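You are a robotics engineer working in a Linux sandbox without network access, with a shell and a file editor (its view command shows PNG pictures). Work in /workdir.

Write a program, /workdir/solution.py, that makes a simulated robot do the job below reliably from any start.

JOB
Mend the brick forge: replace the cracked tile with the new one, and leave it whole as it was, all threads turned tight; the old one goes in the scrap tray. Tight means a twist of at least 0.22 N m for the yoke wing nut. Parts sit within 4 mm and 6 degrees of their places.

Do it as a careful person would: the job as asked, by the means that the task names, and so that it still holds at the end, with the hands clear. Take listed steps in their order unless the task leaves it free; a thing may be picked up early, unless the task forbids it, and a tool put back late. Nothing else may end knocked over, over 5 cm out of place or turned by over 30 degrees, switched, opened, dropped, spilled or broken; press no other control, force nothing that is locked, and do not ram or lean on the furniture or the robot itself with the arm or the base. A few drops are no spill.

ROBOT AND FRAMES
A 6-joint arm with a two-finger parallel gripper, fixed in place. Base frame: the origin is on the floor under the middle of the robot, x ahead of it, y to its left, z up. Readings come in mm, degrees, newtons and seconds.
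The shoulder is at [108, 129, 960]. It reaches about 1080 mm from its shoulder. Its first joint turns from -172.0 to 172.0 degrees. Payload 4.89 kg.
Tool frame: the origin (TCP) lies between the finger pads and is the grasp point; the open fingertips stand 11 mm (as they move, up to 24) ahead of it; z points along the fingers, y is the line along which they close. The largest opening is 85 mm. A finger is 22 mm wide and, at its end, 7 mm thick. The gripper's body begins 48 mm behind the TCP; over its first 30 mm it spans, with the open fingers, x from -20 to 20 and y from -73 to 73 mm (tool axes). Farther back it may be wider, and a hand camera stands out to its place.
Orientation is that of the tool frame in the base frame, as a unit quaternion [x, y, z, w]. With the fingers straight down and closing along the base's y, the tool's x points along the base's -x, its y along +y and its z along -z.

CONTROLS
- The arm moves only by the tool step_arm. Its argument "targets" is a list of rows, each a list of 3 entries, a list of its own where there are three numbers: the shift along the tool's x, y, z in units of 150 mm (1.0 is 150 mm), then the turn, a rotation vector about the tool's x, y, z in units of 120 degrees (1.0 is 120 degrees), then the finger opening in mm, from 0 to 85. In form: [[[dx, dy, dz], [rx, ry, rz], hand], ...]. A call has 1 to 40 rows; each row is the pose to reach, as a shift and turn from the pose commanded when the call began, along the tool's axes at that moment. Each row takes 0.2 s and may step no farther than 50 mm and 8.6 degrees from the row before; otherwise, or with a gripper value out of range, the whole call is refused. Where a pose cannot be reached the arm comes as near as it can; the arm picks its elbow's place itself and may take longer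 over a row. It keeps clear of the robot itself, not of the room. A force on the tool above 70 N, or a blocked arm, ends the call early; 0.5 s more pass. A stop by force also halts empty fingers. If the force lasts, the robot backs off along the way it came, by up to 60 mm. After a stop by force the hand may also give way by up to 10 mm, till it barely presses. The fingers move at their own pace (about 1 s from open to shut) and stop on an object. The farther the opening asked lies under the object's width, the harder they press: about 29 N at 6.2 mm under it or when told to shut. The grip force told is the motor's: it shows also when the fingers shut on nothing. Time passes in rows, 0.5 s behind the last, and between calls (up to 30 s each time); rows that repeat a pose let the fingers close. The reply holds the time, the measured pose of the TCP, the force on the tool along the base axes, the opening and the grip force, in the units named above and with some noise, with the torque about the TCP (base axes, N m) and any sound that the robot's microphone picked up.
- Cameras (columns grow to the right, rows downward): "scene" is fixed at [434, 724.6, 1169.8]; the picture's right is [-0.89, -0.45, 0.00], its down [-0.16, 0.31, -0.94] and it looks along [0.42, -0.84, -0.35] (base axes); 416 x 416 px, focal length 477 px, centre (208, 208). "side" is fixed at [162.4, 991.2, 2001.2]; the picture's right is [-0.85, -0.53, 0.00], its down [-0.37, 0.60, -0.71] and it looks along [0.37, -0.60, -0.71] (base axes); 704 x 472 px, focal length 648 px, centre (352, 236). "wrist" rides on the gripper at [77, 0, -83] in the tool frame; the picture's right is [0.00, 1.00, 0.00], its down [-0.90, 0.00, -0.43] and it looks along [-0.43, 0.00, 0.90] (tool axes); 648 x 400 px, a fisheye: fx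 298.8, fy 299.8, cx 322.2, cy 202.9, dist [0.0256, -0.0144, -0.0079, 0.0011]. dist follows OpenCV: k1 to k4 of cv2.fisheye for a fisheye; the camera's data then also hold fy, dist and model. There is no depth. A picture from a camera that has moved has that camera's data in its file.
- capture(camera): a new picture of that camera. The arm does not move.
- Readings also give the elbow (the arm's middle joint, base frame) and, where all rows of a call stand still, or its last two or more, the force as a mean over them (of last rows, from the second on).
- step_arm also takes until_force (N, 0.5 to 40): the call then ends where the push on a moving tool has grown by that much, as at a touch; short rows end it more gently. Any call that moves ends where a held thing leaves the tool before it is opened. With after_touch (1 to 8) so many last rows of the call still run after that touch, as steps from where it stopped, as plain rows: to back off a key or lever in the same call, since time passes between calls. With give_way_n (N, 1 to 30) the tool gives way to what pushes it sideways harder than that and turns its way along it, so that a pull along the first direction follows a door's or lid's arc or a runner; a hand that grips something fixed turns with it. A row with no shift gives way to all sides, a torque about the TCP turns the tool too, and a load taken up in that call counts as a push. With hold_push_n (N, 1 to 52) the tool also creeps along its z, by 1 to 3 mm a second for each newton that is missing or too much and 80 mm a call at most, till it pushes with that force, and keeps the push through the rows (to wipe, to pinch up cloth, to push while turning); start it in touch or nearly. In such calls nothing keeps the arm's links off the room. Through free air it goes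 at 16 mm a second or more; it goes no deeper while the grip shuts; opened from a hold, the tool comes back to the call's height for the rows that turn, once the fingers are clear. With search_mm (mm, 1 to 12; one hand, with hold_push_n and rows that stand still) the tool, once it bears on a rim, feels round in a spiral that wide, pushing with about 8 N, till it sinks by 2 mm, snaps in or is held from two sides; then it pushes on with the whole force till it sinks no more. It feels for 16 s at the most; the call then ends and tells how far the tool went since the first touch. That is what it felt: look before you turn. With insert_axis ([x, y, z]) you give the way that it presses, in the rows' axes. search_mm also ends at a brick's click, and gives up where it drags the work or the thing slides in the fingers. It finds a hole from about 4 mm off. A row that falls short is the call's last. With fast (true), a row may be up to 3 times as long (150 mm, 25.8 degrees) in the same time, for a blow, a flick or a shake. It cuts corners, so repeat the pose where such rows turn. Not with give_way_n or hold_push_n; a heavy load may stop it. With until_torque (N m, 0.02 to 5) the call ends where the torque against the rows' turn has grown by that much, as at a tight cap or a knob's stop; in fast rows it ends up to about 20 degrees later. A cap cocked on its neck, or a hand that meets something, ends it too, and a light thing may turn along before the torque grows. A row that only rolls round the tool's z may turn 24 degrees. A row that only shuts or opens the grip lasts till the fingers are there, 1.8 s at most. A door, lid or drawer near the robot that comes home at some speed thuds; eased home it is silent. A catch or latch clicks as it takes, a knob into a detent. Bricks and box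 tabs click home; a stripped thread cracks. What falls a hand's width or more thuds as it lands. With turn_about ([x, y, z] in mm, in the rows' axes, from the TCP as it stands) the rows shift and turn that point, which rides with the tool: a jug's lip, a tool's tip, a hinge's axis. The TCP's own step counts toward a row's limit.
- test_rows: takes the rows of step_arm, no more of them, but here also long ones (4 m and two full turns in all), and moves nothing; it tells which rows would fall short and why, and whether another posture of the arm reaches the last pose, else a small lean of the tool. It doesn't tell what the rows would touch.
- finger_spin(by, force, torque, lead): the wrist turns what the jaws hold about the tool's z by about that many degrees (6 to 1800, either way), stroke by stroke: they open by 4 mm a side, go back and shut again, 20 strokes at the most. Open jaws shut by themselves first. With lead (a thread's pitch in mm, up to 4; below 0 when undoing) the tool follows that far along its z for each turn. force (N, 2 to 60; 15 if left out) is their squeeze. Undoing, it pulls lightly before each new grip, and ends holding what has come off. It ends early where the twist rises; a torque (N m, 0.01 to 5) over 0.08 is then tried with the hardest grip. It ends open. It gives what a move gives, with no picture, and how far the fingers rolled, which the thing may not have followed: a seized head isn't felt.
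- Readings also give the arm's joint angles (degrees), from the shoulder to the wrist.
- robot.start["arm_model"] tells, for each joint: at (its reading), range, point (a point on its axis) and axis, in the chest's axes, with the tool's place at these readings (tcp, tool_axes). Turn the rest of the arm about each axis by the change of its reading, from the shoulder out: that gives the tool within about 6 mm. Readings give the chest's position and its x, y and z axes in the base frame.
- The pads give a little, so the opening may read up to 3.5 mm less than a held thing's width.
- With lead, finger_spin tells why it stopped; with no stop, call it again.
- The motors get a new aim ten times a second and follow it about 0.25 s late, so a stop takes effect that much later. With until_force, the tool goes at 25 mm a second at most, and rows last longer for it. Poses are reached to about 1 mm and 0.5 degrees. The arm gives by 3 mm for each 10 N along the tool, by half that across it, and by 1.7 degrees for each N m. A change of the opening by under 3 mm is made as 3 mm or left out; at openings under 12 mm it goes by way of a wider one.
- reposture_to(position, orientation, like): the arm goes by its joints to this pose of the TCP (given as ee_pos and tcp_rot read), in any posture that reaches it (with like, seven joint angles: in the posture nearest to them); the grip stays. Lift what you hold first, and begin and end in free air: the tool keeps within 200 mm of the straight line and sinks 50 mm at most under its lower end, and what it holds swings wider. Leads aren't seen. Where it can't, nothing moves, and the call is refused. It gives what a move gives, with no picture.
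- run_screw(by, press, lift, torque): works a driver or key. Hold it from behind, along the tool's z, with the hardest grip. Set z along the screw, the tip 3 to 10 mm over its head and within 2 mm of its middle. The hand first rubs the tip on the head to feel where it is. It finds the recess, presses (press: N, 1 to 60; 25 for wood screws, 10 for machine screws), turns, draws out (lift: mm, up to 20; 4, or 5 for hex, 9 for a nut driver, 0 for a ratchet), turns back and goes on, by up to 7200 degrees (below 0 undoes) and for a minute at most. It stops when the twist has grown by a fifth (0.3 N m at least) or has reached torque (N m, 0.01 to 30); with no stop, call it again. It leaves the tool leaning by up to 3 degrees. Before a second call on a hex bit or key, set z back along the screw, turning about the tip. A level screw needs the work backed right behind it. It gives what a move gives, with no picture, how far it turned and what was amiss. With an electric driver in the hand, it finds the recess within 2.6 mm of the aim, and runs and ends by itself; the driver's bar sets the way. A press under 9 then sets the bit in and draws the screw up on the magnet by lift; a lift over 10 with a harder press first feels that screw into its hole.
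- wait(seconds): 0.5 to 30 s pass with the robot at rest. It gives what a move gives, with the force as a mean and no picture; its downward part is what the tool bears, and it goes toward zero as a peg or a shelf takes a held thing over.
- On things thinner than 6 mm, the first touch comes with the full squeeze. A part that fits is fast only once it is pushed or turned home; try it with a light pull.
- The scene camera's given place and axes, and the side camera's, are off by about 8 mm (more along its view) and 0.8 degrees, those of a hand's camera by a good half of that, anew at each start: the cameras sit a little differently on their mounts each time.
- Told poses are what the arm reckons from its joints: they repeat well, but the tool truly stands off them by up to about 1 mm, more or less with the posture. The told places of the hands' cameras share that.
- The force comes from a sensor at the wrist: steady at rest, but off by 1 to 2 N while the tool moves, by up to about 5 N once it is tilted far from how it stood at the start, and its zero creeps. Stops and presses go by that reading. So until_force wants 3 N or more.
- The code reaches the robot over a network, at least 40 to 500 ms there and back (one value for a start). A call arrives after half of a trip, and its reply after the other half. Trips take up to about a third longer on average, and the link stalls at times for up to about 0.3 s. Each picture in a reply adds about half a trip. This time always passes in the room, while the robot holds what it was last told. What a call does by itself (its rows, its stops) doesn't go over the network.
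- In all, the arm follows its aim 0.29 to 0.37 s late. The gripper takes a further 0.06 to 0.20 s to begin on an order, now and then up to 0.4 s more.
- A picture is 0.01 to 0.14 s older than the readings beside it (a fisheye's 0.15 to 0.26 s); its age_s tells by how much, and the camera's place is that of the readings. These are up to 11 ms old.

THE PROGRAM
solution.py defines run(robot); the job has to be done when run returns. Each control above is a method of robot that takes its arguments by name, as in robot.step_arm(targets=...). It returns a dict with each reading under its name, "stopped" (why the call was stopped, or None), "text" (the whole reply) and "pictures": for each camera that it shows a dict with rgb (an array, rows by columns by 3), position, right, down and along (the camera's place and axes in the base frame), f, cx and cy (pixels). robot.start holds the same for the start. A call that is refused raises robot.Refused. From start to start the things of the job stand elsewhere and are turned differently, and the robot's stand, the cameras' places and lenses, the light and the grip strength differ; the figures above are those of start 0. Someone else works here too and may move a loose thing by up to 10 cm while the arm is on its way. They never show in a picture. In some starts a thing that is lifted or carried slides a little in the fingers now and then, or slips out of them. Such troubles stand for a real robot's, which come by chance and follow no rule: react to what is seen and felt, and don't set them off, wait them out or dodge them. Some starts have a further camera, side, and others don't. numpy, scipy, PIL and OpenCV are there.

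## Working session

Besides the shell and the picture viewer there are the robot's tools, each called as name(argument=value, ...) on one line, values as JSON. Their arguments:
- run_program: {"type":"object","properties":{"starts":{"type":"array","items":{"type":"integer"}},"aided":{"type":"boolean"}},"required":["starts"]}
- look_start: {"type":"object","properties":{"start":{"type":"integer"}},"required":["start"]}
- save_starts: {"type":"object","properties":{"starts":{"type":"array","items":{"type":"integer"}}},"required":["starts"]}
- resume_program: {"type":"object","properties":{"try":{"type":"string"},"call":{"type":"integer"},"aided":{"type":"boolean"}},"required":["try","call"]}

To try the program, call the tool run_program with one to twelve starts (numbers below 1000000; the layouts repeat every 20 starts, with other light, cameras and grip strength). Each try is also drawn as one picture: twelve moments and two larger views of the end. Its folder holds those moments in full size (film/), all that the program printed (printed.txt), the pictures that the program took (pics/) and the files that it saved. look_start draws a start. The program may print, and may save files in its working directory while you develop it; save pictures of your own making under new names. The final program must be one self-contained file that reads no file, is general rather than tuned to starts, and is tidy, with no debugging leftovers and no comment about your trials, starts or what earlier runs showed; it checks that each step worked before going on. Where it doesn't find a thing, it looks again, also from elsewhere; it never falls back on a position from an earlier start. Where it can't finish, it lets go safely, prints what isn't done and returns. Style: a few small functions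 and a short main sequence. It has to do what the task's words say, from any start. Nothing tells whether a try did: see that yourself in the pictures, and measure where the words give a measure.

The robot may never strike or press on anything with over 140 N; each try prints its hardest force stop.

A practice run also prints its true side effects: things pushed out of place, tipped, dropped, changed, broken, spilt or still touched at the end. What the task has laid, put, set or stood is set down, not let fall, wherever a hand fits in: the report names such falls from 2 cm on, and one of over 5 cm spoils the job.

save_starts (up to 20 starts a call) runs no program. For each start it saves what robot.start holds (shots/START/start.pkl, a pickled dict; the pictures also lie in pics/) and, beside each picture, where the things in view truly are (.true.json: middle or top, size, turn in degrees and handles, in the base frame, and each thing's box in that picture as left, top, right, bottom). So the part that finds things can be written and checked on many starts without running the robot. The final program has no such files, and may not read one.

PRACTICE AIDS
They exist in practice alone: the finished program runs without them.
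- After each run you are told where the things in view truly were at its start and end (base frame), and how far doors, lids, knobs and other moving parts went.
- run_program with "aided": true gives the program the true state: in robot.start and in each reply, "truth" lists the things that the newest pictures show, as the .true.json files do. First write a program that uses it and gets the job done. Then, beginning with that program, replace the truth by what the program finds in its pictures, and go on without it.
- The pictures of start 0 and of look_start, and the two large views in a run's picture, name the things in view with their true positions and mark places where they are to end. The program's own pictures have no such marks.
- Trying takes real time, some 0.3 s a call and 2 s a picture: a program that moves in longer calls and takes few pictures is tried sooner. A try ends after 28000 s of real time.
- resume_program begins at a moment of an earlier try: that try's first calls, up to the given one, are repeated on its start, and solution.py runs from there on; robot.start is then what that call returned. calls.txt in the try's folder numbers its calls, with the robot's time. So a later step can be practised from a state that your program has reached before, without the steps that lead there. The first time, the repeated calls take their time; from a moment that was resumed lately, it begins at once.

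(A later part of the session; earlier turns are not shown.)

```bash
cd /workdir; cat src/p2* src/p3*
```

```text
# ---------------------------------------------------------------- pictures

def sample(image, pixels):
    pixels = np.asarray(pixels, np.float32)
    return cv2.remap(image, pixels[..., 0], pixels[..., 1], cv2.INTER_LINEAR)


def grid(xs, ys, z):
    return np.stack([*np.meshgrid(xs, ys, indexing='ij'), np.full((len(xs), len(ys)), z)], -1)


def grown(image, cells):
    return cv2.dilate(image, cv2.getStructuringElement(cv2.MORPH_ELLIPSE, (2 * cells + 1,) * 2))


class Camera:
    """The wrist camera's pose on the tool, and the bench's hue in its pictures."""

    def __init__(self, shot, tool):
        told = np.eye(4)
        told[:3, :3] = Rotation.from_matrix(np.c_[shot['right'], shot['down'], shot['along']]).as_matrix()
        told[:3, 3] = shot['position']
        self.mount = inv(tool) @ told
        self.tint = None

    def nudged(self, step):
        mount = twist([0, 0, 0, *step[3:]]) @ self.mount
        mount[:3, 3] = self.mount[:3, 3] + step[:3]
        return mount

    def balance(self, view):
        """Take the commonest green in a view for the bench's."""
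        hues = view.hue[(view.rgb[..., 1] > 60) & (view.hue.sum(2) < -.1)]
        counts, reds, blues = np.histogram2d(*hues.T, bins=60, range=[(-.4, .2)] * 2)
        i, j = np.unravel_index(cv2.GaussianBlur(counts, (0, 0), 1.5).argmax(), counts.shape)
        self.tint = np.array([reds[i], blues[j]]) + .005


class View:
    """One picture of the wrist camera, with the pose of the tool that took it."""

    def __init__(self, camera, shot, tool, opening):
        self.camera, self.shot, self.tool = camera, shot, tool
        self.hand = hand_shape(round(np.clip(opening, 0, 85)), False)
        self.rgb = cv2.GaussianBlur(np.asarray(shot['rgb'], np.float32), (0, 0), .6)
        logs = np.log(cv2.GaussianBlur(self.rgb, (0, 0), 1) + 4)
        self.hue = logs[..., ::2] - logs[..., 1:2]
        self.tones = np.dstack([self.rgb, self.rgb @ np.float32([-1.5, 3, -1.5])])      # grey on green stands out

    @property
    def eye(self):
        return apply(self.tool, self.camera.mount[:3, 3])

    def project(self, points):
        s, q = self.shot, apply(inv(self.tool @ self.camera.mount), points)
        radius = np.hypot(q[..., 0], q[..., 1]) + 1e-9
        angle = np.minimum(np.arctan2(radius, q[..., 2]), 1.5)
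        scale = angle * np.polyval([*s['dist'][::-1], 1], angle ** 2) / radius
        return q[..., :2] * scale[..., None] * (s['f'], s['fy']) + (s['cx'], s['cy'])

    def sees(self, points, screens):
        """Which points lie inside the picture, behind neither the hand nor the screens (shape, pose)."""
        half = np.array(self.rgb.shape[1::-1]) / 2
        off = self.project(points) - half
        seen = (abs(off[..., 1]) < half[1] - 5) & (np.hypot(off[..., 0], off[..., 1]) < half[0] - 6)
        for shape, T in screens:
            grow = 1.5 if shape is self.hand else -.25
            seen[seen] = ~shape.hides(apply(inv(T), points[seen]), apply(inv(T), self.eye), grow)
        return seen

    def likeness(self, colour):
        """For each pixel, from 0 to 1, how well it has the colour."""
        red, blue, tolerance, darkest, brightest = colour
        hue, green = self.hue - self.camera.tint, self.rgb[..., 1]
        bench = green[(np.linalg.norm(hue, axis=2) < .04) & (green > 30)]
        brightness = green / (np.median(bench) if len(bench) > 2000 else 100)
        miss = np.linalg.norm(hue - (red, blue), axis=2) / tolerance
        return np.float32(((brightness > darkest) & (brightness < brightest)) / (1 + miss ** 4))

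    def outline(self, shape, T, screens):
        """The shape's edge samples in sight: points, tangents and whether they are its free silhouette."""
        sight = apply(inv(T), self.eye) - shape.points
        front1, front2 = (sight * shape.n1).sum(1) > 0, (sight * shape.n2).sum(1) > 0
        bend = (shape.n1 * shape.n2).sum(1)
        keep = (front1 != front2) | (front1 & ((bend < .6) | (bend == 1)))
        hand = [] if shape is PAD_SIDES else [(self.hand, self.tool)]
        keep[keep] = self.sees(apply(T, shape.points[keep]), [(shape, T), *hand, *screens])
        seams = [other.holds(apply(inv(S) @ T, shape.points[keep]), 2.5) for other, S in screens]
        return shape.points[keep], shape.tangents[keep], ((front1 != front2) | (bend == 1))[keep] & ~np.any(seams, 0)

    def edges(self, points, tangents, window, slide):
        """The picture's edge near each sample: pixel, normal, miss and contrast. All may slide together."""
        pixels = self.project(points)
        along = self.project(points + tangents) - pixels
        along /= np.linalg.norm(along, axis=1, keepdims=True) + 1e-9
        normal, each = along[:, ::-1] * (1, -1), np.arange(len(points))
        steps = np.arange(-2 * window - slide - 1.5, 2 * window + slide + 1.6, .5)
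        line = pixels[:, None] + normal[:, None] * steps[:, None]
        colours = sum(sample(self.tones, line + k * along[:, None]) for k in (-1, 0, 1)) / 3
        slope = np.linalg.norm(colours[:, 2:] - colours[:, :-2], axis=2) / np.sqrt(colours[:, 1:-1, :3].mean(2) + 10)
        low, mid, high, steps = slope[:, :-2], slope[:, 1:-1], slope[:, 2:], steps[2:-2]
        shifts = np.mgrid[-slide:slide + 1, -slide:slide + 1].reshape(2, -1)
        shifts = shifts[:, np.hypot(*shifts) <= slide]
        gains = cv2.GaussianBlur(np.minimum(mid, 1.5), (9, 1), 0)
        gains = gains[each[:, None], np.rint(2 * (normal @ shifts - steps[0])).astype(int)].sum(0)
        centre = normal @ shifts[:, (gains * (1 - .1 * np.hypot(*shifts) / (slide + 1))).argmax()]
        peaks = np.where((mid >= low) & (mid >= high), mid, 0)
        best = each, (peaks * np.exp(-.5 * ((steps - centre[:, None]) / window) ** 2)).argmax(1)
        shift = steps[best[1]] + .25 * np.clip((high - low) / (2 * mid - low - high + 1e-6), -1, 1)[best]
        return pixels + normal * shift[:, None], normal, shift - centre, peaks[best]


def fit(views, shape, screens, model, slack, slide=0):
    """Lay a shape's edges on those in the views. model(q, view) is its pose, slack the spread of q.

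    Returns q and the share of the silhouette that lies on an edge."""
    q, share = np.zeros(len(slack)), 0
    for window, reach in [(4, slide), (3, slide // 2), (2, slide // 4), (1.5, 0), (1, 0), (1, 0)][0 if slide else 2:]:
        matches, hits = [], []
        for view in views:
            T = model(q, view)
            points, tangents, silhouette = view.outline(shape, T, screens)
            if silhouette.sum() >= 12:
                pixels, normal, miss, contrast = view.edges(apply(T, points), tangents @ T[:3, :3].T, window, reach)
                weight = np.minimum(contrast / 1.2, 1) / np.hypot(1, 2 * miss / window) * 15 / np.sqrt(len(miss) + 20)
                matches.append((view, points, pixels, normal * weight[:, None]))
                hits += list(((abs(miss) < 1) & (contrast > .45))[silhouette])
        if not matches:
            return q, 0

        def misses(q):
            return np.concatenate([q / slack] + [((view.project(apply(model(q, view), points)) - pixels) * pull).sum(1)
                                                 for view, points, pixels, pull in matches])
        now = misses(q)
        slopes = np.transpose([misses(q + step) - now for step in 1e-3 * np.eye(len(q))]) / 1e-3
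        q, share = q - np.linalg.lstsq(slopes, now, rcond=None)[0], np.mean(hits)
    return q, share


# The spread of a pose (shift and turn): of a part that rests or has fallen, and of one in the fingers.
RESTING, FALLEN = np.array([(5, 5, .2, .03, .03, 5), (10, 10, 12, 12, 12, 8)])
FIRM, SLID, TIPPED = np.array([(.7, .3, .7, .3, .5, 3), (.5, .3, 3, .3, .5, 3), (2, .3, 2, .3, 3, 3)])


def refine(views, part, guess, screens, slack=RESTING, slide=6):
    """The part's pose near a guess, and from 0 to 1 how well edges and colour bear it out."""
    q, share = fit(views, part.shape, screens, lambda q, _: guess @ twist(q), slack * part.play, slide)
    T, shine = guess @ twist(q), .15 * (part.colour is STEEL)       # highlights spoil some edges of a bare tube
    return T, min(share + shine, 1.3 * np.median([coloured(view, part, T, screens) for view in views]))


def coloured(view, part, T, screens):
    """The share of the part's face in sight that has its colour."""
    solid = part.shape.solids[0]
    top = solid[solid[:, 2] == solid[:, 2].max()]
    inner = np.random.default_rng(0).dirichlet(np.full(len(top), 2 / len(top)), 200) @ top
    points = apply(T, inner)
    points = points[view.sees(points, [(part.shape, T), (view.hand, view.tool), *screens])]
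    return sample(view.likeness(part.colour), view.project(points)[None]).mean() if len(points) > 15 else 1


def candidates(view, part, around, radius, screens, count=3):
    """Poses at the height of a given one, and within a radius of it, where a patch has the part's colour and form."""
    solid, cell = part.shape.solids[0], 2.5 if part.shape.radius > 40 else 1.25
    solids = part.shape.solids if part.colour in (GREY, STEEL) else [solid]
    top, pad = around[2, 3] + solid[:, 2].max(), int((part.shape.radius + 30) / cell)
    steps = cell * np.arange(-pad - int(radius / cell), pad + int(radius / cell) + 1)
    plane = grid(around[0, 3] + steps, around[1, 3] + steps, top)
    picture = 2 * sample(view.likeness(part.colour), view.project(plane)) - 1
    picture[~view.sees(plane, [(view.hand, view.tool), *screens])] = 0
    yaws, scores = yaw_of(around) + np.arange(0, part.period, 6), []
    for yaw in yaws:
        patch = np.zeros((2 * pad + 1,) * 2, np.uint8)
        for corners in solids:
            rays = apply(pose(*around[:3, 3], yaw), corners) - view.eye
            spots = (view.eye + rays * (top - view.eye[2]) / rays[:, 2:] - around[:3, 3])[:, 1::-1] / cell + pad
            cv2.fillConvexPoly(patch, cv2.convexHull(np.int32(np.rint(spots))), 1)
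        border = grown(patch, 4) - patch
        scores.append(cv2.matchTemplate(picture, np.float32(patch / patch.sum() - border / border.sum()), cv2.TM_CCORR))
    best, turn, found = np.max(scores, 0), np.argmax(scores, 0), []
    while len(found) < count and best.max() > .5:
        i, j = np.unravel_index(best.argmax(), best.shape)
        found.append(pose(*plane[i + pad, j + pad, :2], around[2, 3], yaws[turn[i, j]]))
        cv2.circle(best, (int(j), int(i)), 10, 0, -1)
    return found


def covered(part, T, screens):
    """Whether a part at a pose would be inside or under another."""
    solid = part.shape.solids[0]
    inner = .75 * solid + .25 * solid.mean(0)
    inner[:, 2] = solid[:, 2] + 2
    return any(shape.hides(apply(inv(S) @ T, inner), np.array([0, 0, 1e4]), -1).any() for shape, S in screens)


def aligned(part, T, yaw):
    """Of the part's poses that look like this one, that which is turned nearest to a yaw."""
    turn = yaw_of(T) - yaw
    return T @ pose(yaw=wrap(turn, min(part.period, 180)) - turn)


def search(view, part, around, radius, screens):
    """The likeliest pose of a part that stands within a radius of a given pose, and its score."""
    guesses = [closer for rough in candidates(view, part, around, radius, screens)
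               for closer in candidates(view, part, rough, 20, screens, 1)]
    found = [refine([view], part, guess, screens) for guess in guesses if not covered(part, guess, screens)]
    T, score = max(found, key=lambda f: f[1], default=(around, 0))
    return aligned(part, T, yaw_of(around)), score


def hunt(views, part, around, screens, bench):
    """Search several views for a part that lies askew or on its side: its pose, score and the part as it lies."""
    found = []
    for spin, tip in [(0, 0), *product((0, 90), (25, 50, 90))]:
        tipped = part.tipped(spin, tip)
        found += [(T, 0, tipped) if tip == 90 else (T @ tipped.lie, 0, part) for z in range(0, 131, 22)
                  for T in candidates(views[0], tipped, raised(around, z), 170, screens) if bench.bears(T)]
    for count in (len(found), 12, 4):
        found = [(*refine(views, p, T, screens, FALLEN, 12), p) for T, _, p in found[:count]]
        found = [(T, score, p) for T, score, p in found if bench.bears(T) and not covered(p, T, screens)]
        found.sort(key=lambda f: -f[1])
    return found[0] if found else (around, 0, part)


def in_hand(view, part, hold, screens):
    """A held part's pose on the tool, and its score. It may have slid or tipped in the fingers, a nut also turned."""
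    def tried(guess, slack, slide, doubt):
        q, score = fit([view], part.shape, screens, lambda q, _: view.tool @ twist(q) @ guess, slack * part.play, slide)
        return twist(q) @ guess, score - doubt

    holds = [hold @ pose(yaw=turn) for turn in ((0, -20, 20) if part.shape is NUT else (0,))]
    found = [tried(guess, FIRM, 4, 0) for guess in holds]
    if found[0][1] < .92:
        found += [tried(raised(guess, drop), SLID, 6, .08) for guess in holds for drop in range(-3, 16, 3)]
        found += [tried(twist([0, 0, drop, 0, tip, 0]) @ hold, TIPPED, 12, .18)
                  for drop in (0, 5, 10) for tip in (-7, 0, 7)]
    return max(found, key=lambda f: f[1])


def collar_turn(view, T):
    """How far the held burner is turned from a pose, as its six-sided collar shows."""
    fits = [(turn, *fit([view], COLLAR, [(STEM, T)], lambda q, _: T @ pose(*q + (0, 0, 0, turn)),
                        np.array([.7, .5, 1.5, 6]), 2)) for turn in range(-24, 37, 12)]
    turn, q, score = max(fits, key=lambda f: f[2])
    return wrap(turn + q[3], 60) if score > .5 else 0


# ---------------------------------------------------------------- the arm

class Trouble(Exception):
    """The job cannot go on."""


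class Setback(Trouble):
    """A step went wrong and may be tried again."""


STILL = None                            # a step in which the arm stands
AXIS = np.array([60., 0.])              # where the first joint's axis stands


def overreach(T, shifts=np.zeros(3)):
    """How far a pose of the tool, shifted, lies beyond the arm's reach."""
    x, y, z = (apply(T, (0, 0, -242)) + shifts - (*AXIS, 960)).T
    out = np.sqrt(x ** 2 + y ** 2 - 127 ** 2)
    swing = np.arctan2(y, x) - np.arctan2(127, out)
    lean = np.arctan2(T[0, 2] * np.cos(swing) + T[1, 2] * np.sin(swing), -T[2, 2])
    return np.hypot(out - 100 * np.cos(lean), z - 100 * np.sin(lean)) - 817


def reachable(T):
    """The same place, with the tool leaning outward as far as the arm needs to reach it."""
    x, y = (T[:2, 3] - AXIS) / np.linalg.norm(T[:2, 3] - AXIS)
    lean = np.degrees(np.arcsin(np.clip((overreach(T) + 6) / 242, 0, .5)))
    return twist([*T[:3, 3], y * lean, -x * lean, 0]) @ pose(*-T[:3, 3]) @ T


def bearing(T):
    """The tool's yaw at this place with the last joint in the middle of its range."""
    x, y = T[:2, 3] - AXIS
    return np.degrees(np.arctan2(y, x) - np.arcsin(127 / np.hypot(x, y)))


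def heading(T):
    return yaw_of(T @ DOWN)


def between(a, b, pace, roll):
    """Poses of the tool from a to b, never turning through the back."""
    ends = [np.r_[T[:3, 3], heading(T), untwist(pose(yaw=-heading(T)) @ T @ DOWN)[3:]] for T in (a, b)]
    change = ends[1] - ends[0]
    shift, lean = np.linalg.norm(change[:3]), np.linalg.norm(change[4:])
    count = int(np.ceil(max(shift / pace, (abs(change[3]) + lean) / (roll if shift + lean < 1e-4 else 8), 1) - 1e-6))
    return [pose(*v[:4]) @ twist([0, 0, 0, *v[4:]]) @ DOWN for v in np.linspace(*ends, count + 1)[1:]]


class Arm:
    def __init__(self, robot):
        self.robot, self.opening = robot, 85
        self.read(robot.start)
        self.aim = self.tool
        self.camera = Camera(robot.start['pictures']['wrist'], self.tool)

    def read(self, reply):
        self.reply, self.width = reply, reply['gripper_width']
        self.tool = pose(*reply['ee_pos'])
        self.tool[:3, :3] = Rotation.from_quat(reply['tcp_rot']).as_matrix()

    def move(self, *steps, pace=42, roll=22.5, **stops):
        """Go through poses, finger openings and stills. False if the arm was stopped."""
        rows, here = [], self.aim
        for step in steps:
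            if isinstance(step, np.ndarray):
                rows += [(T, self.opening) for T in between(here, reachable(step), pace, roll)]
                here = rows[-1][0]
            else:
                self.opening = self.opening if step is STILL else step
                rows.append((here, self.opening))
        return all(self.send(rows[k:k + 40], **stops) for k in range(0, len(rows), 40))

    def send(self, rows, **stops):
        targets, last = [], np.zeros(3)
        for T, opening in rows:
            shift, turn = np.split(untwist(inv(self.aim) @ T), 2)
            last = turn * (1 - 360 / np.linalg.norm(turn)) if np.linalg.norm(turn - last) > 180 else turn
            targets.append([list(shift / 150), list(last / 120), float(opening)])
        self.read(self.robot.step_arm(targets=targets, **stops))
        done = not self.reply['stopped'] and 'out of reach' not in self.reply['text']
        self.aim = rows[-1][0] if done and 'hold_push_n' not in stops else self.tool
        return done

    def look(self):
        shot = self.robot.capture(camera='wrist')['pictures']['wrist']
        self.aim = self.aim @ twist(.3 * untwist(inv(self.aim) @ self.tool))
        return View(self.camera, shot, self.tool, self.width)
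```

```bash
cd /workdir; cat src/p4*
```

```text
# ---------------------------------------------------------------- room on the bench

class Bench:
    """A map of the bench top round the forge."""
    CELL = 4

    def __init__(self, forge, views, bodies):
        x, y, self.z = forge[:3, 3]
        self.ground = grid(x + np.arange(-400, 400, self.CELL), y + np.arange(-560, 560, self.CELL), self.z)
        self.unknown = np.zeros(self.ground.shape[:2], np.float32)
        hidden = [~view.sees(self.ground, [(view.hand, view.tool), *bodies]) for view in views]
        seen = np.array([grown(np.uint8(mask), 2) == 0 for mask in hidden])
        likeness = [sample(np.maximum(v.likeness(GREEN), v.likeness(STAINED)), v.project(self.ground)) for v in views]
        likeness = [cv2.blur(image, (2, 2)) for image in likeness]
        green = seen.any(0) & (np.where(seen, likeness, 1).min(0) > .3)
        clear = cv2.medianBlur(np.uint8(green | (self.skyline(bodies, 16) > 0)), 5)
        edge = np.median(clear.argmax(0)[clear.sum(0) > 40])
        self.front = np.arange(len(clear))[:, None] <= edge
        labels = cv2.connectedComponents(np.uint8(clear & ~self.front))[1]
        self.clear = labels == labels[self.cells(forge[:3, 3])]
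        depth = self.CELL * cv2.distanceTransform(np.uint8(~(self.clear | self.front)), cv2.DIST_L2, 3)
        self.unknown = (105 + 1.5 * depth) * (depth > 0)        # the wider a strange thing, the taller it may be

    def cells(self, points):
        index = np.rint((points[..., :2] - self.ground[0, 0, :2]) / self.CELL).astype(int)
        return index[..., 0].clip(0, self.ground.shape[0] - 1), index[..., 1].clip(0, self.ground.shape[1] - 1)

    def bears(self, T):
        """Whether a pose lies on or above a part of the bench that is free of strange things."""
        return self.clear[self.cells(T[:3, 3])] and T[2, 3] > self.z - 8

    def skyline(self, bodies, margin):
        """For each cell the height of what stands within a margin: bodies (shape, pose) and unknown things."""
        tops = self.unknown.copy()
        for corners in sorted((apply(T, s) for shape, T in bodies for s in shape.solids), key=lambda c: c[:, 2].max()):
            outline = cv2.convexHull(np.int32(np.c_[self.cells(corners)[::-1]]))
            cv2.fillConvexPoly(tops, outline, corners[:, 2].max() - self.z)
        return grown(tops, round(margin / self.CELL))

    def safe_height(self, points, poses, bodies):
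        """The least height of the tool at which points that ride with it clear everything along the poses."""
        tops = self.z + self.skyline(bodies, 12)
        return max((tops[self.cells(apply(T, points))] - points @ T[2, :3]).max() for T in poses) + 28

    def spot(self, part, grips, bodies, hands, near, margin):
        """The free pose for a part nearest to a place, with room for its grips and for other hands (points)."""
        taken = (self.skyline(bodies, margin) > 0) | (grown(np.uint8(self.front), margin // 8) > 0)
        taken |= np.linalg.norm(self.ground - self.ground.mean((0, 1)), axis=2) > 470
        tops = self.skyline(bodies, 8)
        tops[tops == 0] = -np.inf
        ceiling = np.full(tops.shape, 1e4, np.float32)
        np.minimum.at(ceiling, self.cells(hands), hands[:, 2])
        ceiling = -grown(-ceiling, 3)
        body = np.vstack([part.shape.points[k::11] * (f, f, 1) for k, f in enumerate((1, 1, 1, .7, .4, .1))])
        hand = np.vstack([apply(grip, hand_shape(part.opening).points[::2]) for grip in grips])
        found = []
        for yaw in np.arange(-90, 91, 15):
            T = pose(0, 0, self.z, yaw - heading(part.grip))
            places = self.ground[::2, ::2][~taken[::2, ::2]] * (1, 1, 0)
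            for grip in grips:
                places = places[(overreach(raised(T @ grip, 90), places) < -15) & (abs(heading(T @ grip)) < 110)]
            for points in apply(T, part.shape.corners), apply(T, body):
                cells = self.cells(places[:, None] + points)
                places = places[~(taken[cells] | (ceiling[cells] < points[:, 2] + 8)).any(1)]
            points = apply(T, hand)
            places = places[(self.z + tops[self.cells(places[:, None] + points)] < points[:, 2] - 8).all(1)]
            found += [(np.hypot(x - near[0], y - near[1]) + abs(yaw) / 4, x, y, yaw) for x, y, _ in places]
        if found:
            _, x, y, yaw = min(found)
            return pose(x, y, self.z, yaw - heading(part.grip))
```

```bash
cd /workdir; cat src/p5*
```

```text
# ---------------------------------------------------------------- finding things

HIGH = 1120                             # a height of the tool above everything on the bench
SURE, CLEAR = .6, .85                   # the scores from which a thing counts as seen, and as beyond doubt


class Shop:
    """All that is known about the work."""

    def __init__(self, robot):
        self.arm, self.bench, self.held, self.hold = Arm(robot), None, None, None
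        self.knocks = []                # the grips, as poses of the tool, that met something
        self.stack = forge_parts()
        self.old_tile, *self.walls, self.back, self.roof, self.yoke = self.stack[:6]
        *self.nuts, self.burner = self.stack[6:]
        self.new_tile = forge_parts()[0]
        self.new_tile.name, self.new_tile.colour = 'new tile', TAN
        self.frame, self.tray = Part('frame', FRAME, DARK, pose()), Part('scrap tray', TRAY, RED)
        self.parts = [self.frame, self.tray, self.new_tile, *self.stack]

    def bodies(self, *but):
        return [(p.shape, p.pose) for p in self.parts if p.pose is not None and p not in (self.held, *but)]

    def screens(self, *but):
        """What may stand between the camera and a part."""
        held = [(self.held.shape, self.arm.tool @ self.hold)] if self.held not in (None, *but) else []
        return self.bodies(self.tray, *but) + held

    def guides(self, part):
        """The parts in the forge that a part goes into or between."""
        return [p for p in {self.burner: [self.roof], self.back: self.walls}.get(part, []) if p.seated]

    def seat(self, part):
        return level(np.mean([p.pose @ inv(p.seat) @ part.seat for p in self.guides(part) or [self.frame]], 0))

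    def shift(self, part, T):
        """Note a part's pose; what sits in the frame goes with the frame."""
        for rider in [p for p in self.parts if p.seated and part is self.frame]:
            rider.pose = T @ inv(part.pose) @ rider.pose
        part.pose = T


def sight_forge(shop, x, y, radius):
    """Look down from high up for the blue yoke: the forge's rough pose, its score and the view."""
    shop.arm.move(raised(shop.arm.aim, HIGH - shop.arm.aim[2, 3]), 85, pose(x, y, HIGH) @ DOWN, STILL, STILL)
    view = shop.arm.look()
    shop.arm.camera.balance(view)
    T, score = max((search(view, shop.yoke, pose(x + 60, y, z), radius, []) for z in range(780, 961, 20)),
                   key=lambda f: f[1])
    return pose(*T[:2, 3], T[2, 3] - shop.yoke.seat[2, 3], wrap(yaw_of(T), 180)), score, view


def find_forge(shop, aside):
    for y in (60, -200, 320):
        rough, _, wide = sight_forge(shop, 660, y + aside, 280)
        forge, score, close = sight_forge(shop, rough[0, 3] - 40, rough[1, 3], 100)
        if score > SURE:
            return forge, [wide, close]
    raise Setback('the forge was not found')


def calibrate(shop, forge, views):
    """Fit the forge and the camera's mount to views from all round; the open pads give the mount's height."""
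    camera = shop.arm.camera
    whole = Shape([apply(p.seat, s) for p in (shop.frame, shop.roof, shop.yoke) for s in p.shape.solids])
    for slide in (28, 16, 8, 4):
        def model(q, view):
            mount = camera.nudged([*q[6:8], 0, *q[8:]])
            return view.tool @ camera.mount @ inv(view.tool @ mount) @ forge @ twist(q[:6])
        screens = [(p.shape, forge @ p.seat) for p in shop.stack if p not in (shop.roof, shop.yoke)]
        q, score = fit(views, whole, screens, model, np.array([9, 9, 9, .01, .01, 5, 9, 9, 1, 1, 1]), slide)
        forge, camera.mount = forge @ twist(q[:6]), camera.nudged([*q[6:8], 0, *q[8:]])
    fits = [(z, *fit(views[:3], PAD_SIDES, [], lambda q, view: view.tool @ pose(*q + (0, 0, z)), np.array([.5, .5, 3])))
            for z in range(-14, 15, 2)]
    z, q, pads = max(fits, key=lambda f: f[2])
    if min(score, pads) < SURE:
        raise Setback('the camera could not be calibrated')
    camera.mount = raised(camera.mount, -z - q[2])
    return pose(*forge[:2, 3], forge[2, 3] + z + q[2], yaw_of(forge))


def take_stock(shop, forge, views):
    """Place all parts, and map the bench."""
    shop.frame.pose, shop.tray.pose, shop.new_tile.pose = forge, None, None
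    for part in shop.stack:
        if abs(heading(forge @ part.seat @ part.grip) - bearing(forge)) > 90 and part.period == 180:
            part.seat = part.seat @ pose(yaw=180)
        part.pose, part.seated = forge @ part.seat, True
    for part in (shop.tray, shop.new_tile):
        found = [search(views[k], part, pose(*forge[:3, 3]), 420, shop.bodies()) for k in (0, 2, -1)]
        T, score = max(found, key=lambda f: f[1])
        if score < SURE:
            raise Setback(f'the {part.name} was not found')
        part.pose = T
    shop.bench = Bench(forge, views, shop.bodies())


def survey(shop):
    """Look at the forge from all round. If anything is missed, do it again from other places."""
    told = shop.arm.camera.mount
    for aside in (0, 60, -60):
        try:
            forge, views = find_forge(shop, aside)
            for x, y, yaw in [(-60, -170, 0), (-30, 0, 80), (-30, 0, -80), (-90, 200, 0)]:
                shop.arm.move(pose(*forge[:3, 3] + (x, y + aside, 335), yaw) @ DOWN, STILL, STILL)
                views.append(shop.arm.look())
            return take_stock(shop, calibrate(shop, forge, views), views)
        except Setback as setback:
            print(f'Looking again: {setback}.')
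            shop.arm.camera.mount = told
    raise Trouble('the work could not be made out')


def choose_spot(shop, part, spots, near, margin):
    """A spot on the bench for a part, clear of all that stands there or has a spot or a seat there."""
    others = [(p, T) for p in shop.parts if p is not part for T in (p.pose, spots.get(p)) if T is not None]
    others += [(p, shop.seat(p)) for p in shop.stack] + [(shop.old_tile, shop.tray.pose)]
    hands = np.vstack([apply(T @ p.grip, hand_shape(p.opening).points) for p, T in others if p.grip is not None])
    return shop.bench.spot(part, [part.grip], [(p.shape, T) for p, T in others], hands, near, margin)


def plan_spots(shop):
    """Spots for all parts that are still to come off, the largest first and as far apart as there is room."""
    parts = [p for p in (shop.new_tile, *shop.stack[1:]) if p is shop.held or p.seated and shop.old_tile.seated]
    parts.sort(key=lambda p: -np.ptp(p.shape.corners[:, :2], axis=0).prod())
    for margin, angle in product((24, 20, 16, 12, 8, 4), range(0, 360, 18)):
        near, spots = apply(shop.frame.pose @ pose(yaw=angle), (500 if angle else 0, 0, 0)), {}
        for part in parts:
            spots[part] = choose_spot(shop, part, spots, near, margin)
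            if spots[part] is None:
                break
        else:
            for part in parts:
                part.spot = spots[part]
            return
    raise Trouble('there is no room for the parts on the bench')
```

```bash
cd /workdir; cat src/p6*
```

```text
# ---------------------------------------------------------------- getting about and looking

ASIDES = [(0, 0, 0), (0, 0, 110), (0, 110, 90), (0, -110, 90), (-110, 0, 90)]


def above_all(shop, T, path):
    """A pose of the tool, raised so far that the hand and its load clear everything along a path."""
    points = hand_shape(round(shop.arm.width)).points
    if shop.held:
        points = np.vstack([points, apply(shop.hold, shop.held.shape.points)])
    return reachable(raised(T, max(0, shop.bench.safe_height(points, path, shop.bodies()) - T[2, 3])))


def travel(shop, goal):
    """Go up (gently with a load), across and down to a pose."""
    ends = shop.arm.aim, goal
    for _ in range(2):
        ends = [above_all(shop, T, [ends[0], *between(*ends, 8, 8)]) for T in ends]
    arrived = shop.arm.move(ends[0], pace=16 if shop.held else 42) and shop.arm.move(ends[1], STILL, goal, STILL, STILL)
    check_grip(shop, arrived)
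    if not arrived:
        raise Setback('the arm was stopped on its way')


def look_from(shop, place):
    travel(shop, above_all(shop, place, [place]))
    return shop.arm.look()


def viewpoint(part):
    """A pose of the tool from which the camera sees a part well."""
    facing = pose(z=part.shape.height + 110, yaw=0 if part.grip is None else heading(part.grip))
    return level(part.pose) @ facing @ pose(25) @ DOWN


def follow_frame(shop, view):
    """Note where the frame stands. If it has been moved, the uppermost large part on it leads the way."""
    frame, before = shop.frame, shop.frame.pose
    T, score = refine([view], frame, before, shop.screens(frame))
    if score < SURE:
        mark = next((p for p in (shop.yoke, shop.roof, shop.new_tile, shop.old_tile) if p.seated), frame)
        T, _ = search(view, mark, mark.pose, 130, shop.screens(frame, *[p for p in shop.parts if p.seated]))
        shop.shift(frame, level(T @ inv(mark.pose) @ before, shop.bench.z))
        T, score = refine([view], frame, frame.pose, shop.screens(frame))
    shop.shift(frame, level(T, shop.bench.z) if score > SURE else before)
    return score > SURE


def note(shop, part, T):
    """Note a part's pose, turned half round if both its ends are alike and the wrist could not follow otherwise."""
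    beyond = part.period <= 180 and part.grip is not None and abs(heading(T @ part.grip) - bearing(T)) > 135
    part.pose = T @ pose(yaw=180 * beyond)
    part.seated = part.seat is not None and gap(T, shop.seat(part)) < 10


def sight(shop, part, place):
    """Look for a part from a place: where it was last, else round there, on the bench or in the forge."""
    view = look_from(shop, place)
    if part is shop.frame:
        return follow_frame(shop, view)
    trust, screens = .25 if part.seated and follow_frame(shop, view) else .1, shop.screens(part)
    found = [refine([view], part, part.pose, screens)]
    if found[0][1] < CLEAR:
        heights = {part.pose[2, 3], shop.bench.z, shop.bench.z if part.seat is None else shop.seat(part)[2, 3]}
        found += [search(view, part, level(part.pose, z), 130, screens) for z in heights]
    T, score = max(found, key=lambda f: f[1] + trust * (gap(f[0], part.pose) < 3))
    needed = CLEAR if part is shop.back and not part.seated else SURE       # that brick looks much alike on its side
    if score + (trust - .1) * (gap(T, part.pose) < 3) < needed:
        return False
    note(shop, part, T)
    return True


def locate(shop, part):
    """Note where a part is, looking from higher up and from the sides if it is not where it was."""
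    for aside in ASIDES:
        before = part.pose
        if sight(shop, part, pose(*aside) @ viewpoint(part)):
            if not any(aside) and gap(before, part.pose) < 20 or sight(shop, part, viewpoint(part)):
                return
    before = part.pose
    if part not in (shop.new_tile, *shop.stack) or not find_fallen(shop, part):
        raise Setback(f'the {part.name} was not found')
    if gap(before, part.pose) > 4:
        raise Setback(f'the {part.name} had fallen or was moved')


# ---------------------------------------------------------------- taking and setting down

def check_grip(shop, arrived=True):
    """Make sure that the fingers still hold their part. If not, set down whatever else they have caught, and open."""
    part, arm = shop.held, shop.arm
    if not part or arrived and -5 < arm.width - part.width < 3:
        return
    arm.move(STILL, STILL, STILL)
    if -5 < arm.width - part.width < 3:
        return
    shop.held, last = None, arm.tool @ shop.hold
    if gap(last, part.pose) > 30:
        part.pose, part.seated = level(last, shop.bench.z), False
    if arm.width > 3:
        arm.move(raised(arm.aim, shop.bench.z + 15 - arm.aim[2, 3]), pace=4, until_force=6)
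    arm.move(part.opening, STILL)
    raise Setback(f'the {part.name} is not in the fingers')


def close_on(shop, part, grasp):
    """Lower the open fingers round a part and shut them."""
    arm = shop.arm
    if not arm.move(grasp @ pose(z=-20), grasp, STILL, pace=5, until_force=8):
        shop.knocks.append(grasp)
        arm.move(arm.aim @ pose(z=-30))
        raise Setback(f'the fingers met something on their way to the {part.name}')
    x, _, z, _, pitch, _ = untwist(inv(arm.tool) @ part.pose @ part.grip)
    shop.held, shop.hold = part, twist([x, 0, z, 0, pitch, 0]) @ inv(part.grip)
    arm.move(0, STILL)
    check_grip(shop)


def approach(shop, part):
    """Bring the open fingers over a part. A loose one gets a last look from there."""
    before, over = part.pose, part.pose @ part.grip @ pose(z=-36)
    shop.arm.move(part.opening)
    if part.seated:
        travel(shop, over)
    elif sight(shop, part, over) and gap(before, part.pose) > 4:
        raise Setback(f'the {part.name} has moved')
    part.pose = before


def take(shop, part):
    """Grip a part and lift it free."""
    arm = shop.arm
    if part.seated and part in shop.nuts:
        unscrew(shop, part)
    else:
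        part.spot = level(part.pose) if part.spot is None else part.spot
        approach(shop, part)
        close_on(shop, part, part.pose @ part.grip)
    free = arm.move(raised(arm.aim, part.entry * part.seated + 8), STILL, pace=5, until_force=18)
    check_grip(shop, free)
    if not free:
        lower(shop, part.pose)
        let_go(shop)
        raise Setback(f'the {part.name} sticks')
    part.seated = False


def hover(shop, goal, height):
    """Hold the part above a goal and see how it lies in the fingers. Returns the view and whether it showed."""
    part = shop.held
    travel(shop, raised(goal, height) @ inv(shop.hold))
    view = shop.arm.look()
    hold, score = in_hand(view, part, shop.hold, shop.screens(part))
    if score > .4:
        shop.hold = hold
    return view, score > .4


def lower(shop, goal, height=None):
    """Lower the held part to a pose until it bears, yielding to chamfers. Returns the height still missing."""
    arm, target = shop.arm, goal @ inv(shop.hold)
    if height:
        arm.move(raised(target, height), STILL, pace=20)
    while True:
        before = arm.tool[2, 3]
        check_grip(shop, arm.move(raised(target, -10), pace=4, until_force=6))
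        missing = arm.tool[2, 3] - target[2, 3]
        if missing < 1.5 or before - arm.tool[2, 3] < 1:
            return missing
        target = pose(*(arm.tool - target)[:2, 3]) @ target


def let_go(shop):
    part, shop.held = shop.held, None
    part.pose = part.pose if part.seated else level(shop.arm.tool @ shop.hold)
    shop.arm.move(part.opening, STILL)
    shop.arm.move(shop.arm.aim @ pose(z=-36), pace=12)


def stand(shop, part):
    """Set the held part down on its spot; True if it bore there."""
    if abs(lower(shop, part.spot, 90)) > 8:
        shop.arm.move(raised(part.spot, 90) @ inv(shop.hold))
        return False
    let_go(shop)
    part.pose = level(part.pose, part.spot[2, 3])
    locate(shop, part)
    return True


def park(shop, part):
    """Stand the held part on the bench; where something is twice in the way, choose another spot."""
    for _ in range(3):
        for _ in range(2):
            hover(shop, part.spot, 90)
            if stand(shop, part):
                return
        shop.bench.unknown = shop.bench.skyline([(part.shape, raised(part.spot, 30))], 0)
        plan_spots(shop)
    raise Trouble(f'the {part.name} could not be set down')


def scrap(shop, part):
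    """Lay the held part in the tray."""
    for _ in range(3):
        part.spot = raised(shop.tray.pose, 4)
        view, _ = hover(shop, part.spot, 90)
        T, score = refine([view], shop.tray, shop.tray.pose, shop.screens())
        if score > SURE and gap(T, part.spot) < 6 and stand(shop, part):
            sight(shop, shop.tray, viewpoint(part))
            if gap(part.pose, shop.tray.pose) > 25:
                raise Setback(f'the {part.name} lies beside the tray')
            return
        any(sight(shop, shop.tray, pose(*aside) @ viewpoint(shop.tray)) for aside in ASIDES[::-1])
    raise Trouble(f'the {part.name} could not be laid in the tray')


# ---------------------------------------------------------------- parts that are hemmed in or have fallen

BLOCKED = 100                           # the hindrance of one thing in the hand's way


def hindrance(shop, part, grip):
    """How much speaks against a grip: things in the hand's way down, an earlier knock, the limits of the arm."""
    def meets(shape, points, S, way):
        return shape.hides(apply(inv(S), points), apply(inv(S), (0, 0, way * 1e5)), 1).any()

    hand, T, bench = hand_shape(part.opening), part.pose @ grip, shop.bench
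    points = apply(T, hand.points)
    count = sum(meets(shape, points, S, 1) or meets(hand, apply(S, shape.points), T, -1)
                for shape, S in shop.bodies(part) if gap(S, T) < shape.radius + 200)
    count += sum(np.linalg.norm(untwist(inv(T) @ knock)) < 15 for knock in shop.knocks)
    count += 3 * (abs(heading(T) - bearing(T)) > 130 or overreach(T) > -6 or points[:, 2].min() < bench.z)
    return BLOCKED * count + .5 * np.sum(points[:, 2] - bench.z < bench.unknown[bench.cells(points)])


def closes_on(part, grip):
    """Whether the middles of both pads bear on a part at its usual width."""
    x, y, z = apply(inv(grip), part.shape.points).T
    near = (abs(x) < 11) & (z > -20) & (z < fingertip(part.width) - 5)
    rest = [near & (side * y > part.width / 2 - 1.2) for side in (-1, 1)]
    return all((x[r] < -2).any() and (x[r] > 2).any() and abs(y[r]).max() < part.width / 2 + 1.2 for r in rest)


def freest_grip(shop, part):
    """The least hindered grip on a part: its usual one slid along, turned round or leaning."""
    found, leans = [], product((0, -22, 22), (0, -22, 22, -38, 38))
    for slide, turn, (pitch, roll), back in product(range(-96, 97, 12), range(0, 360, 30), leans, (0, 4.5)):
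        grip = part.grip @ pose(slide, 0, 14, turn) @ twist([0, 0, 0, roll, pitch, 0]) @ pose(z=-14 - back)
        if closes_on(part, grip):
            odd = abs(slide) + abs(pitch) + abs(roll) + back + abs(heading(part.pose @ grip) - bearing(part.pose)) / 6
            found.append((hindrance(shop, part, grip) + .6 * odd, grip))
    return min(found, key=lambda f: f[0], default=(0, part.grip))[1]


def free_spot(shop, part, *grips):
    """A spot towards the front of the bench, for a part that stays there only for a moment."""
    for margin in (40, 24, 12, 4):
        near = shop.frame.pose[:2, 3] - (100, 0)
        spot = shop.bench.spot(part, [part.grip, *grips], shop.bodies(part), np.zeros((0, 3)), near, margin)
        if spot is not None:
            return spot
    raise Trouble(f'there is no room to take a new grip on the {part.name}')


def move_clear(shop, part, grip):
    """Take a part by another grip and set it down where there is room for its own."""
    before = part.spot, part.grip
    part.spot, part.grip = free_spot(shop, part, grip), grip
    try:
        take(shop, part)
        park(shop, part)
    finally:
        part.spot, part.grip = before


def fetch(shop, part):
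    """Find a part and take it. If it lies close to other things, open the fingers less, or move it clear first."""
    locate(shop, part)
    if not part.seated and hindrance(shop, part, part.grip) >= BLOCKED:
        part.opening = part.width + 6
        if hindrance(shop, part, part.grip) >= BLOCKED:
            move_clear(shop, part, freest_grip(shop, part))
            locate(shop, part)
    take(shop, part)


def find_fallen(shop, part):
    """Note the pose of a part that has landed askew, and stand a slim one up that lies on its side. False if not."""
    around = pose(*part.pose[:2, 3], shop.bench.z)
    places = [pose(x, y, 250) @ around @ DOWN for x, y in [(-90, 0), (-70, 130), (-190, 0), (-70, -130)]]
    views = [look_from(shop, place) for place in places]
    T, score, found = hunt(views, part, around, shop.screens(part), shop.bench)
    if score < SURE or tilt_of(T) > 60 or found is not part and part not in (shop.back, shop.burner):
        return False
    if found is part:
        note(shop, part, aligned(part, T, yaw_of(part.pose)))
        return True
    part.pose, part.seated, found.pose = None, False, T
    shop.parts.append(found)
    try:
        stand_up(shop, part, found)
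    finally:
        T = level(shop.parts.pop().pose, shop.bench.z)
        part.pose = aligned(part, T, bearing(T) - heading(part.grip))
    return True


def stand_up(shop, part, lying):
    """Lay a toppled part where there is room, grip it at a slant and tip it onto its foot."""
    lying.grip, lying.width = pose(z=35) @ DOWN, np.ptp(lying.shape.solids[0][:, 1])
    lying.opening = lying.width + 7
    grip = freest_grip(shop, lying)
    facing, slant = (0, 50) if abs(heading(grip)) < 90 else (180, 40)
    lying.grip = twist([7, 0, 29, 0, slant, 0]) @ pose(yaw=facing) @ DOWN
    move_clear(shop, lying, grip)
    locate(shop, lying)
    take(shop, lying)
    risen = Part(part.name, part.shape, part.colour, width=lying.width, opening=70, period=part.period)
    risen.grip, risen.pose = inv(lying.lie) @ lying.grip, lying.pose
    shop.parts[-1], shop.held, shop.hold = risen, risen, shop.hold @ lying.lie
    risen.spot = free_spot(shop, risen, level(risen.grip @ DOWN) @ DOWN)
    park(shop, risen)


# ---------------------------------------------------------------- building up

def insert(shop, part):
    """Lower the held part into its place in the forge, seeking round it if it catches."""
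    depth = THREAD if part in shop.nuts else 0
    for nudge in [(0, 0), (0, .9), (0, -.9), (-1.2, 0), (1.2, 0)]:
        view, seen = hover(shop, shop.seat(part), part.entry + 20)
        if not seen or tilt_of(shop.hold @ part.grip) > 12:
            raise Setback(f'the {part.name} lies askew in the fingers')
        if not follow_frame(shop, view):
            locate(shop, shop.frame)
            continue
        if part is shop.burner:
            shop.hold = shop.hold @ pose(yaw=collar_turn(view, view.tool @ shop.hold))
        for guide in shop.guides(part):
            T, score = refine([view], guide, guide.pose, shop.screens(guide))
            guide.pose = T if score > CLEAR else guide.pose
        goal = shop.seat(part) @ pose(*nudge, depth)
        missing = lower(shop, goal, part.entry - depth + 6)
        if missing > 6 and part in (*shop.nuts, shop.burner):
            shop.arm.move(*[STILL] * 5, hold_push_n=8, search_mm=4)
            missing = (shop.arm.tool @ shop.hold)[2, 3] - goal[2, 3]
        if missing < (4 if depth else 2.5):
            return
        shop.arm.move(raised(shop.arm.aim, part.entry + 20 - missing - depth), STILL, pace=8)
    raise Setback(f'the {part.name} does not go in')


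def check_seat(shop, part):
    locate(shop, part)
    miss = untwist(inv(shop.seat(part)) @ part.pose)
    if np.linalg.norm(miss[:3]) > 2.5 or tilt_of(part.pose) > 2 or abs(miss[5]) > 3 and part not in shop.nuts:
        raise Setback(f'the {part.name} does not sit in its place')


# ---------------------------------------------------------------- wing nuts

PITCH, THREAD = 1.25, 8                 # of the rods; how far a nut is screwed on
SNUG, TIGHT = .17, .38                  # N m; the second is well above what the job asks


def rise(shop, nut):
    """How far a nut stands above its seat."""
    return nut.pose[2, 3] - shop.seat(nut)[2, 3]


def grip_nut(shop, nut, way):
    """Grip a nut on its rod, with the wrist wound back for a stroke one way: 1 undoes, -1 does up."""
    middle = bearing(nut.pose) - 30 * way
    yaw = middle + wrap(heading(nut.pose @ nut.grip) - middle, 180)
    nut.pose = pose(*nut.pose[:3, 3], yaw - heading(nut.grip))
    grasp = raised(nut.pose @ nut.grip, np.clip(rise(shop, nut) + .3 * way, 0, THREAD) - rise(shop, nut))
    if shop.held:
        shop.held, over = None, pose(*grasp[:2, 3], grasp[2, 3] + 26, heading(shop.arm.aim)) @ DOWN
        shop.arm.move(nut.opening, over, STILL, raised(grasp, 26), STILL)
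    else:
        shop.arm.move(nut.opening)
        travel(shop, raised(grasp, 26))
    close_on(shop, nut, grasp)


def wind(shop, nut, angle, **stops):
    """Turn the held nut (above 0 undoes), gripping anew when the wrist runs out. False if its twist stopped it."""
    arm, way = shop.arm, np.sign(angle)
    end = bearing(nut.pose) + 90 * way
    while way * angle > 1:
        if way * (end - heading(arm.aim)) < 4:
            grip_nut(shop, nut, way)
        before = heading(arm.aim)
        free = arm.move(arm.aim @ pose(yaw=-min(angle, end - before, key=abs)), STILL, **stops)
        turned = heading(arm.aim) - before
        nut.pose = nut.pose @ pose(z=min(PITCH * turned / 360, THREAD - rise(shop, nut)), yaw=turned)
        angle -= turned
        check_grip(shop, free)
        if not free:
            return False
    return True


def lifts(shop):
    """Whether a light pull lifts the held nut."""
    return shop.arm.move(raised(shop.arm.aim, 5), STILL, pace=2.5, until_force=6)


def unscrew(shop, nut):
    grip_nut(shop, nut, 1)
    wind(shop, nut, (THREAD - rise(shop, nut)) * 360 / PITCH)
    for _ in range(10):
        if lifts(shop):
            return
        wind(shop, nut, 180)
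    raise Trouble(f'the {nut.name} does not come off')


def screw_on(shop, nut):
    """Run the held nut down its rod to just above the yoke, which a single nut would tip."""
    start = level(shop.arm.tool @ shop.hold, shop.seat(nut)[2, 3] + THREAD)
    nut.pose, nut.seated = start, True
    if not wind(shop, nut, (.7 - THREAD) * 360 / PITCH, until_torque=.25):
        raise Setback(f'the {nut.name} binds')
    if lifts(shop):
        nut.pose = level(nut.pose, start[2, 3])
        raise Setback(f'the {nut.name} has not taken the thread')


def tighten(shop, nut, torque):
    """Do up the held nut until it holds a torque: steadily while it runs free, then in small steps."""
    while rise(shop, nut) > -2.5:
        wind(shop, nut, -4)
        held = shop.arm.reply['ft_torque'][2]
        if held > torque:
            return held
        if held < .15:
            wind(shop, nut, -110, roll=3, until_torque=.12)
    raise Setback(f'the {nut.name} does not come tight')


# ---------------------------------------------------------------- the job

def remove(shop, part):
    fetch(shop, part)
    set_aside(shop, part)


def install(shop, part):
    fetch(shop, part)
    insert(shop, part)
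    if part in shop.nuts:
        screw_on(shop, part)
    let_go(shop)
    if not part.seated:
        part.pose, part.seated = level(part.pose, shop.seat(part)[2, 3]), True
    check_seat(shop, part)


def clamp(shop, yoke):
    """Do up the nuts in turn. The first to bear is eased off again, so that the yoke comes down level."""
    (left, right), held = shop.nuts, {}
    for nut, torque, ease in [(right, SNUG, 30), (left, SNUG, 0), (right, TIGHT, 0), (left, TIGHT, 0), (right, .3, 0)]:
        locate(shop, nut)
        grip_nut(shop, nut, -1)
        held[nut] = tighten(shop, nut, torque)
        wind(shop, nut, ease)
        let_go(shop)
    check_seat(shop, yoke)
    print(f'The wing nuts hold {held[left]:.2f} and {held[right]:.2f} N m.')


def set_aside(shop, part):
    (scrap if part is shop.old_tile else park)(shop, part)


def recover(shop):
    """Get the hand empty and clear."""
    if shop.held and shop.held.seated:
        let_go(shop)
    elif shop.held:
        set_aside(shop, shop.held)
    shop.arm.move(raised(shop.arm.aim, 30), pace=10)


def attempt(shop, step, part):
    """Do a step, with further tries after a setback."""
    for count in range(6):
        try:
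            if count:
                recover(shop)
            return step(shop, part)
        except Setback as setback:
            print(f'Trying again: {setback}.')
    raise Trouble(f'could not {step.__name__} the {part.name}')


def withdraw(shop):
    """Set down whatever the hand holds and raise it clear of the work."""
    with suppress(Trouble):
        recover(shop)
    with suppress(Trouble):
        if shop.held:
            travel(shop, raised(shop.held.spot, 90) @ inv(shop.hold))
            lower(shop, shop.held.spot)
            let_go(shop)
    shop.arm.move(raised(shop.arm.aim, HIGH - shop.arm.aim[2, 3]), STILL, 85, pose(600, 0, HIGH) @ DOWN)


def run(robot):
    shop = Shop(robot)
    steps = [(remove, part) for part in shop.stack[::-1]]
    steps += [(install, part) for part in (shop.new_tile, *shop.stack[1:-1])]
    steps += [(clamp, shop.yoke), (install, shop.burner)]
    try:
        survey(shop)
        plan_spots(shop)
        while steps:
            attempt(shop, *steps[0])
            del steps[0]
        print('The forge is mended.')
    except (Trouble, robot.Refused) as trouble:
        print(f'Stopped: {trouble}. Not done:', ', '.join(f'{step.__name__} the {part.name}' for step, part in steps))
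    withdraw(shop)
```

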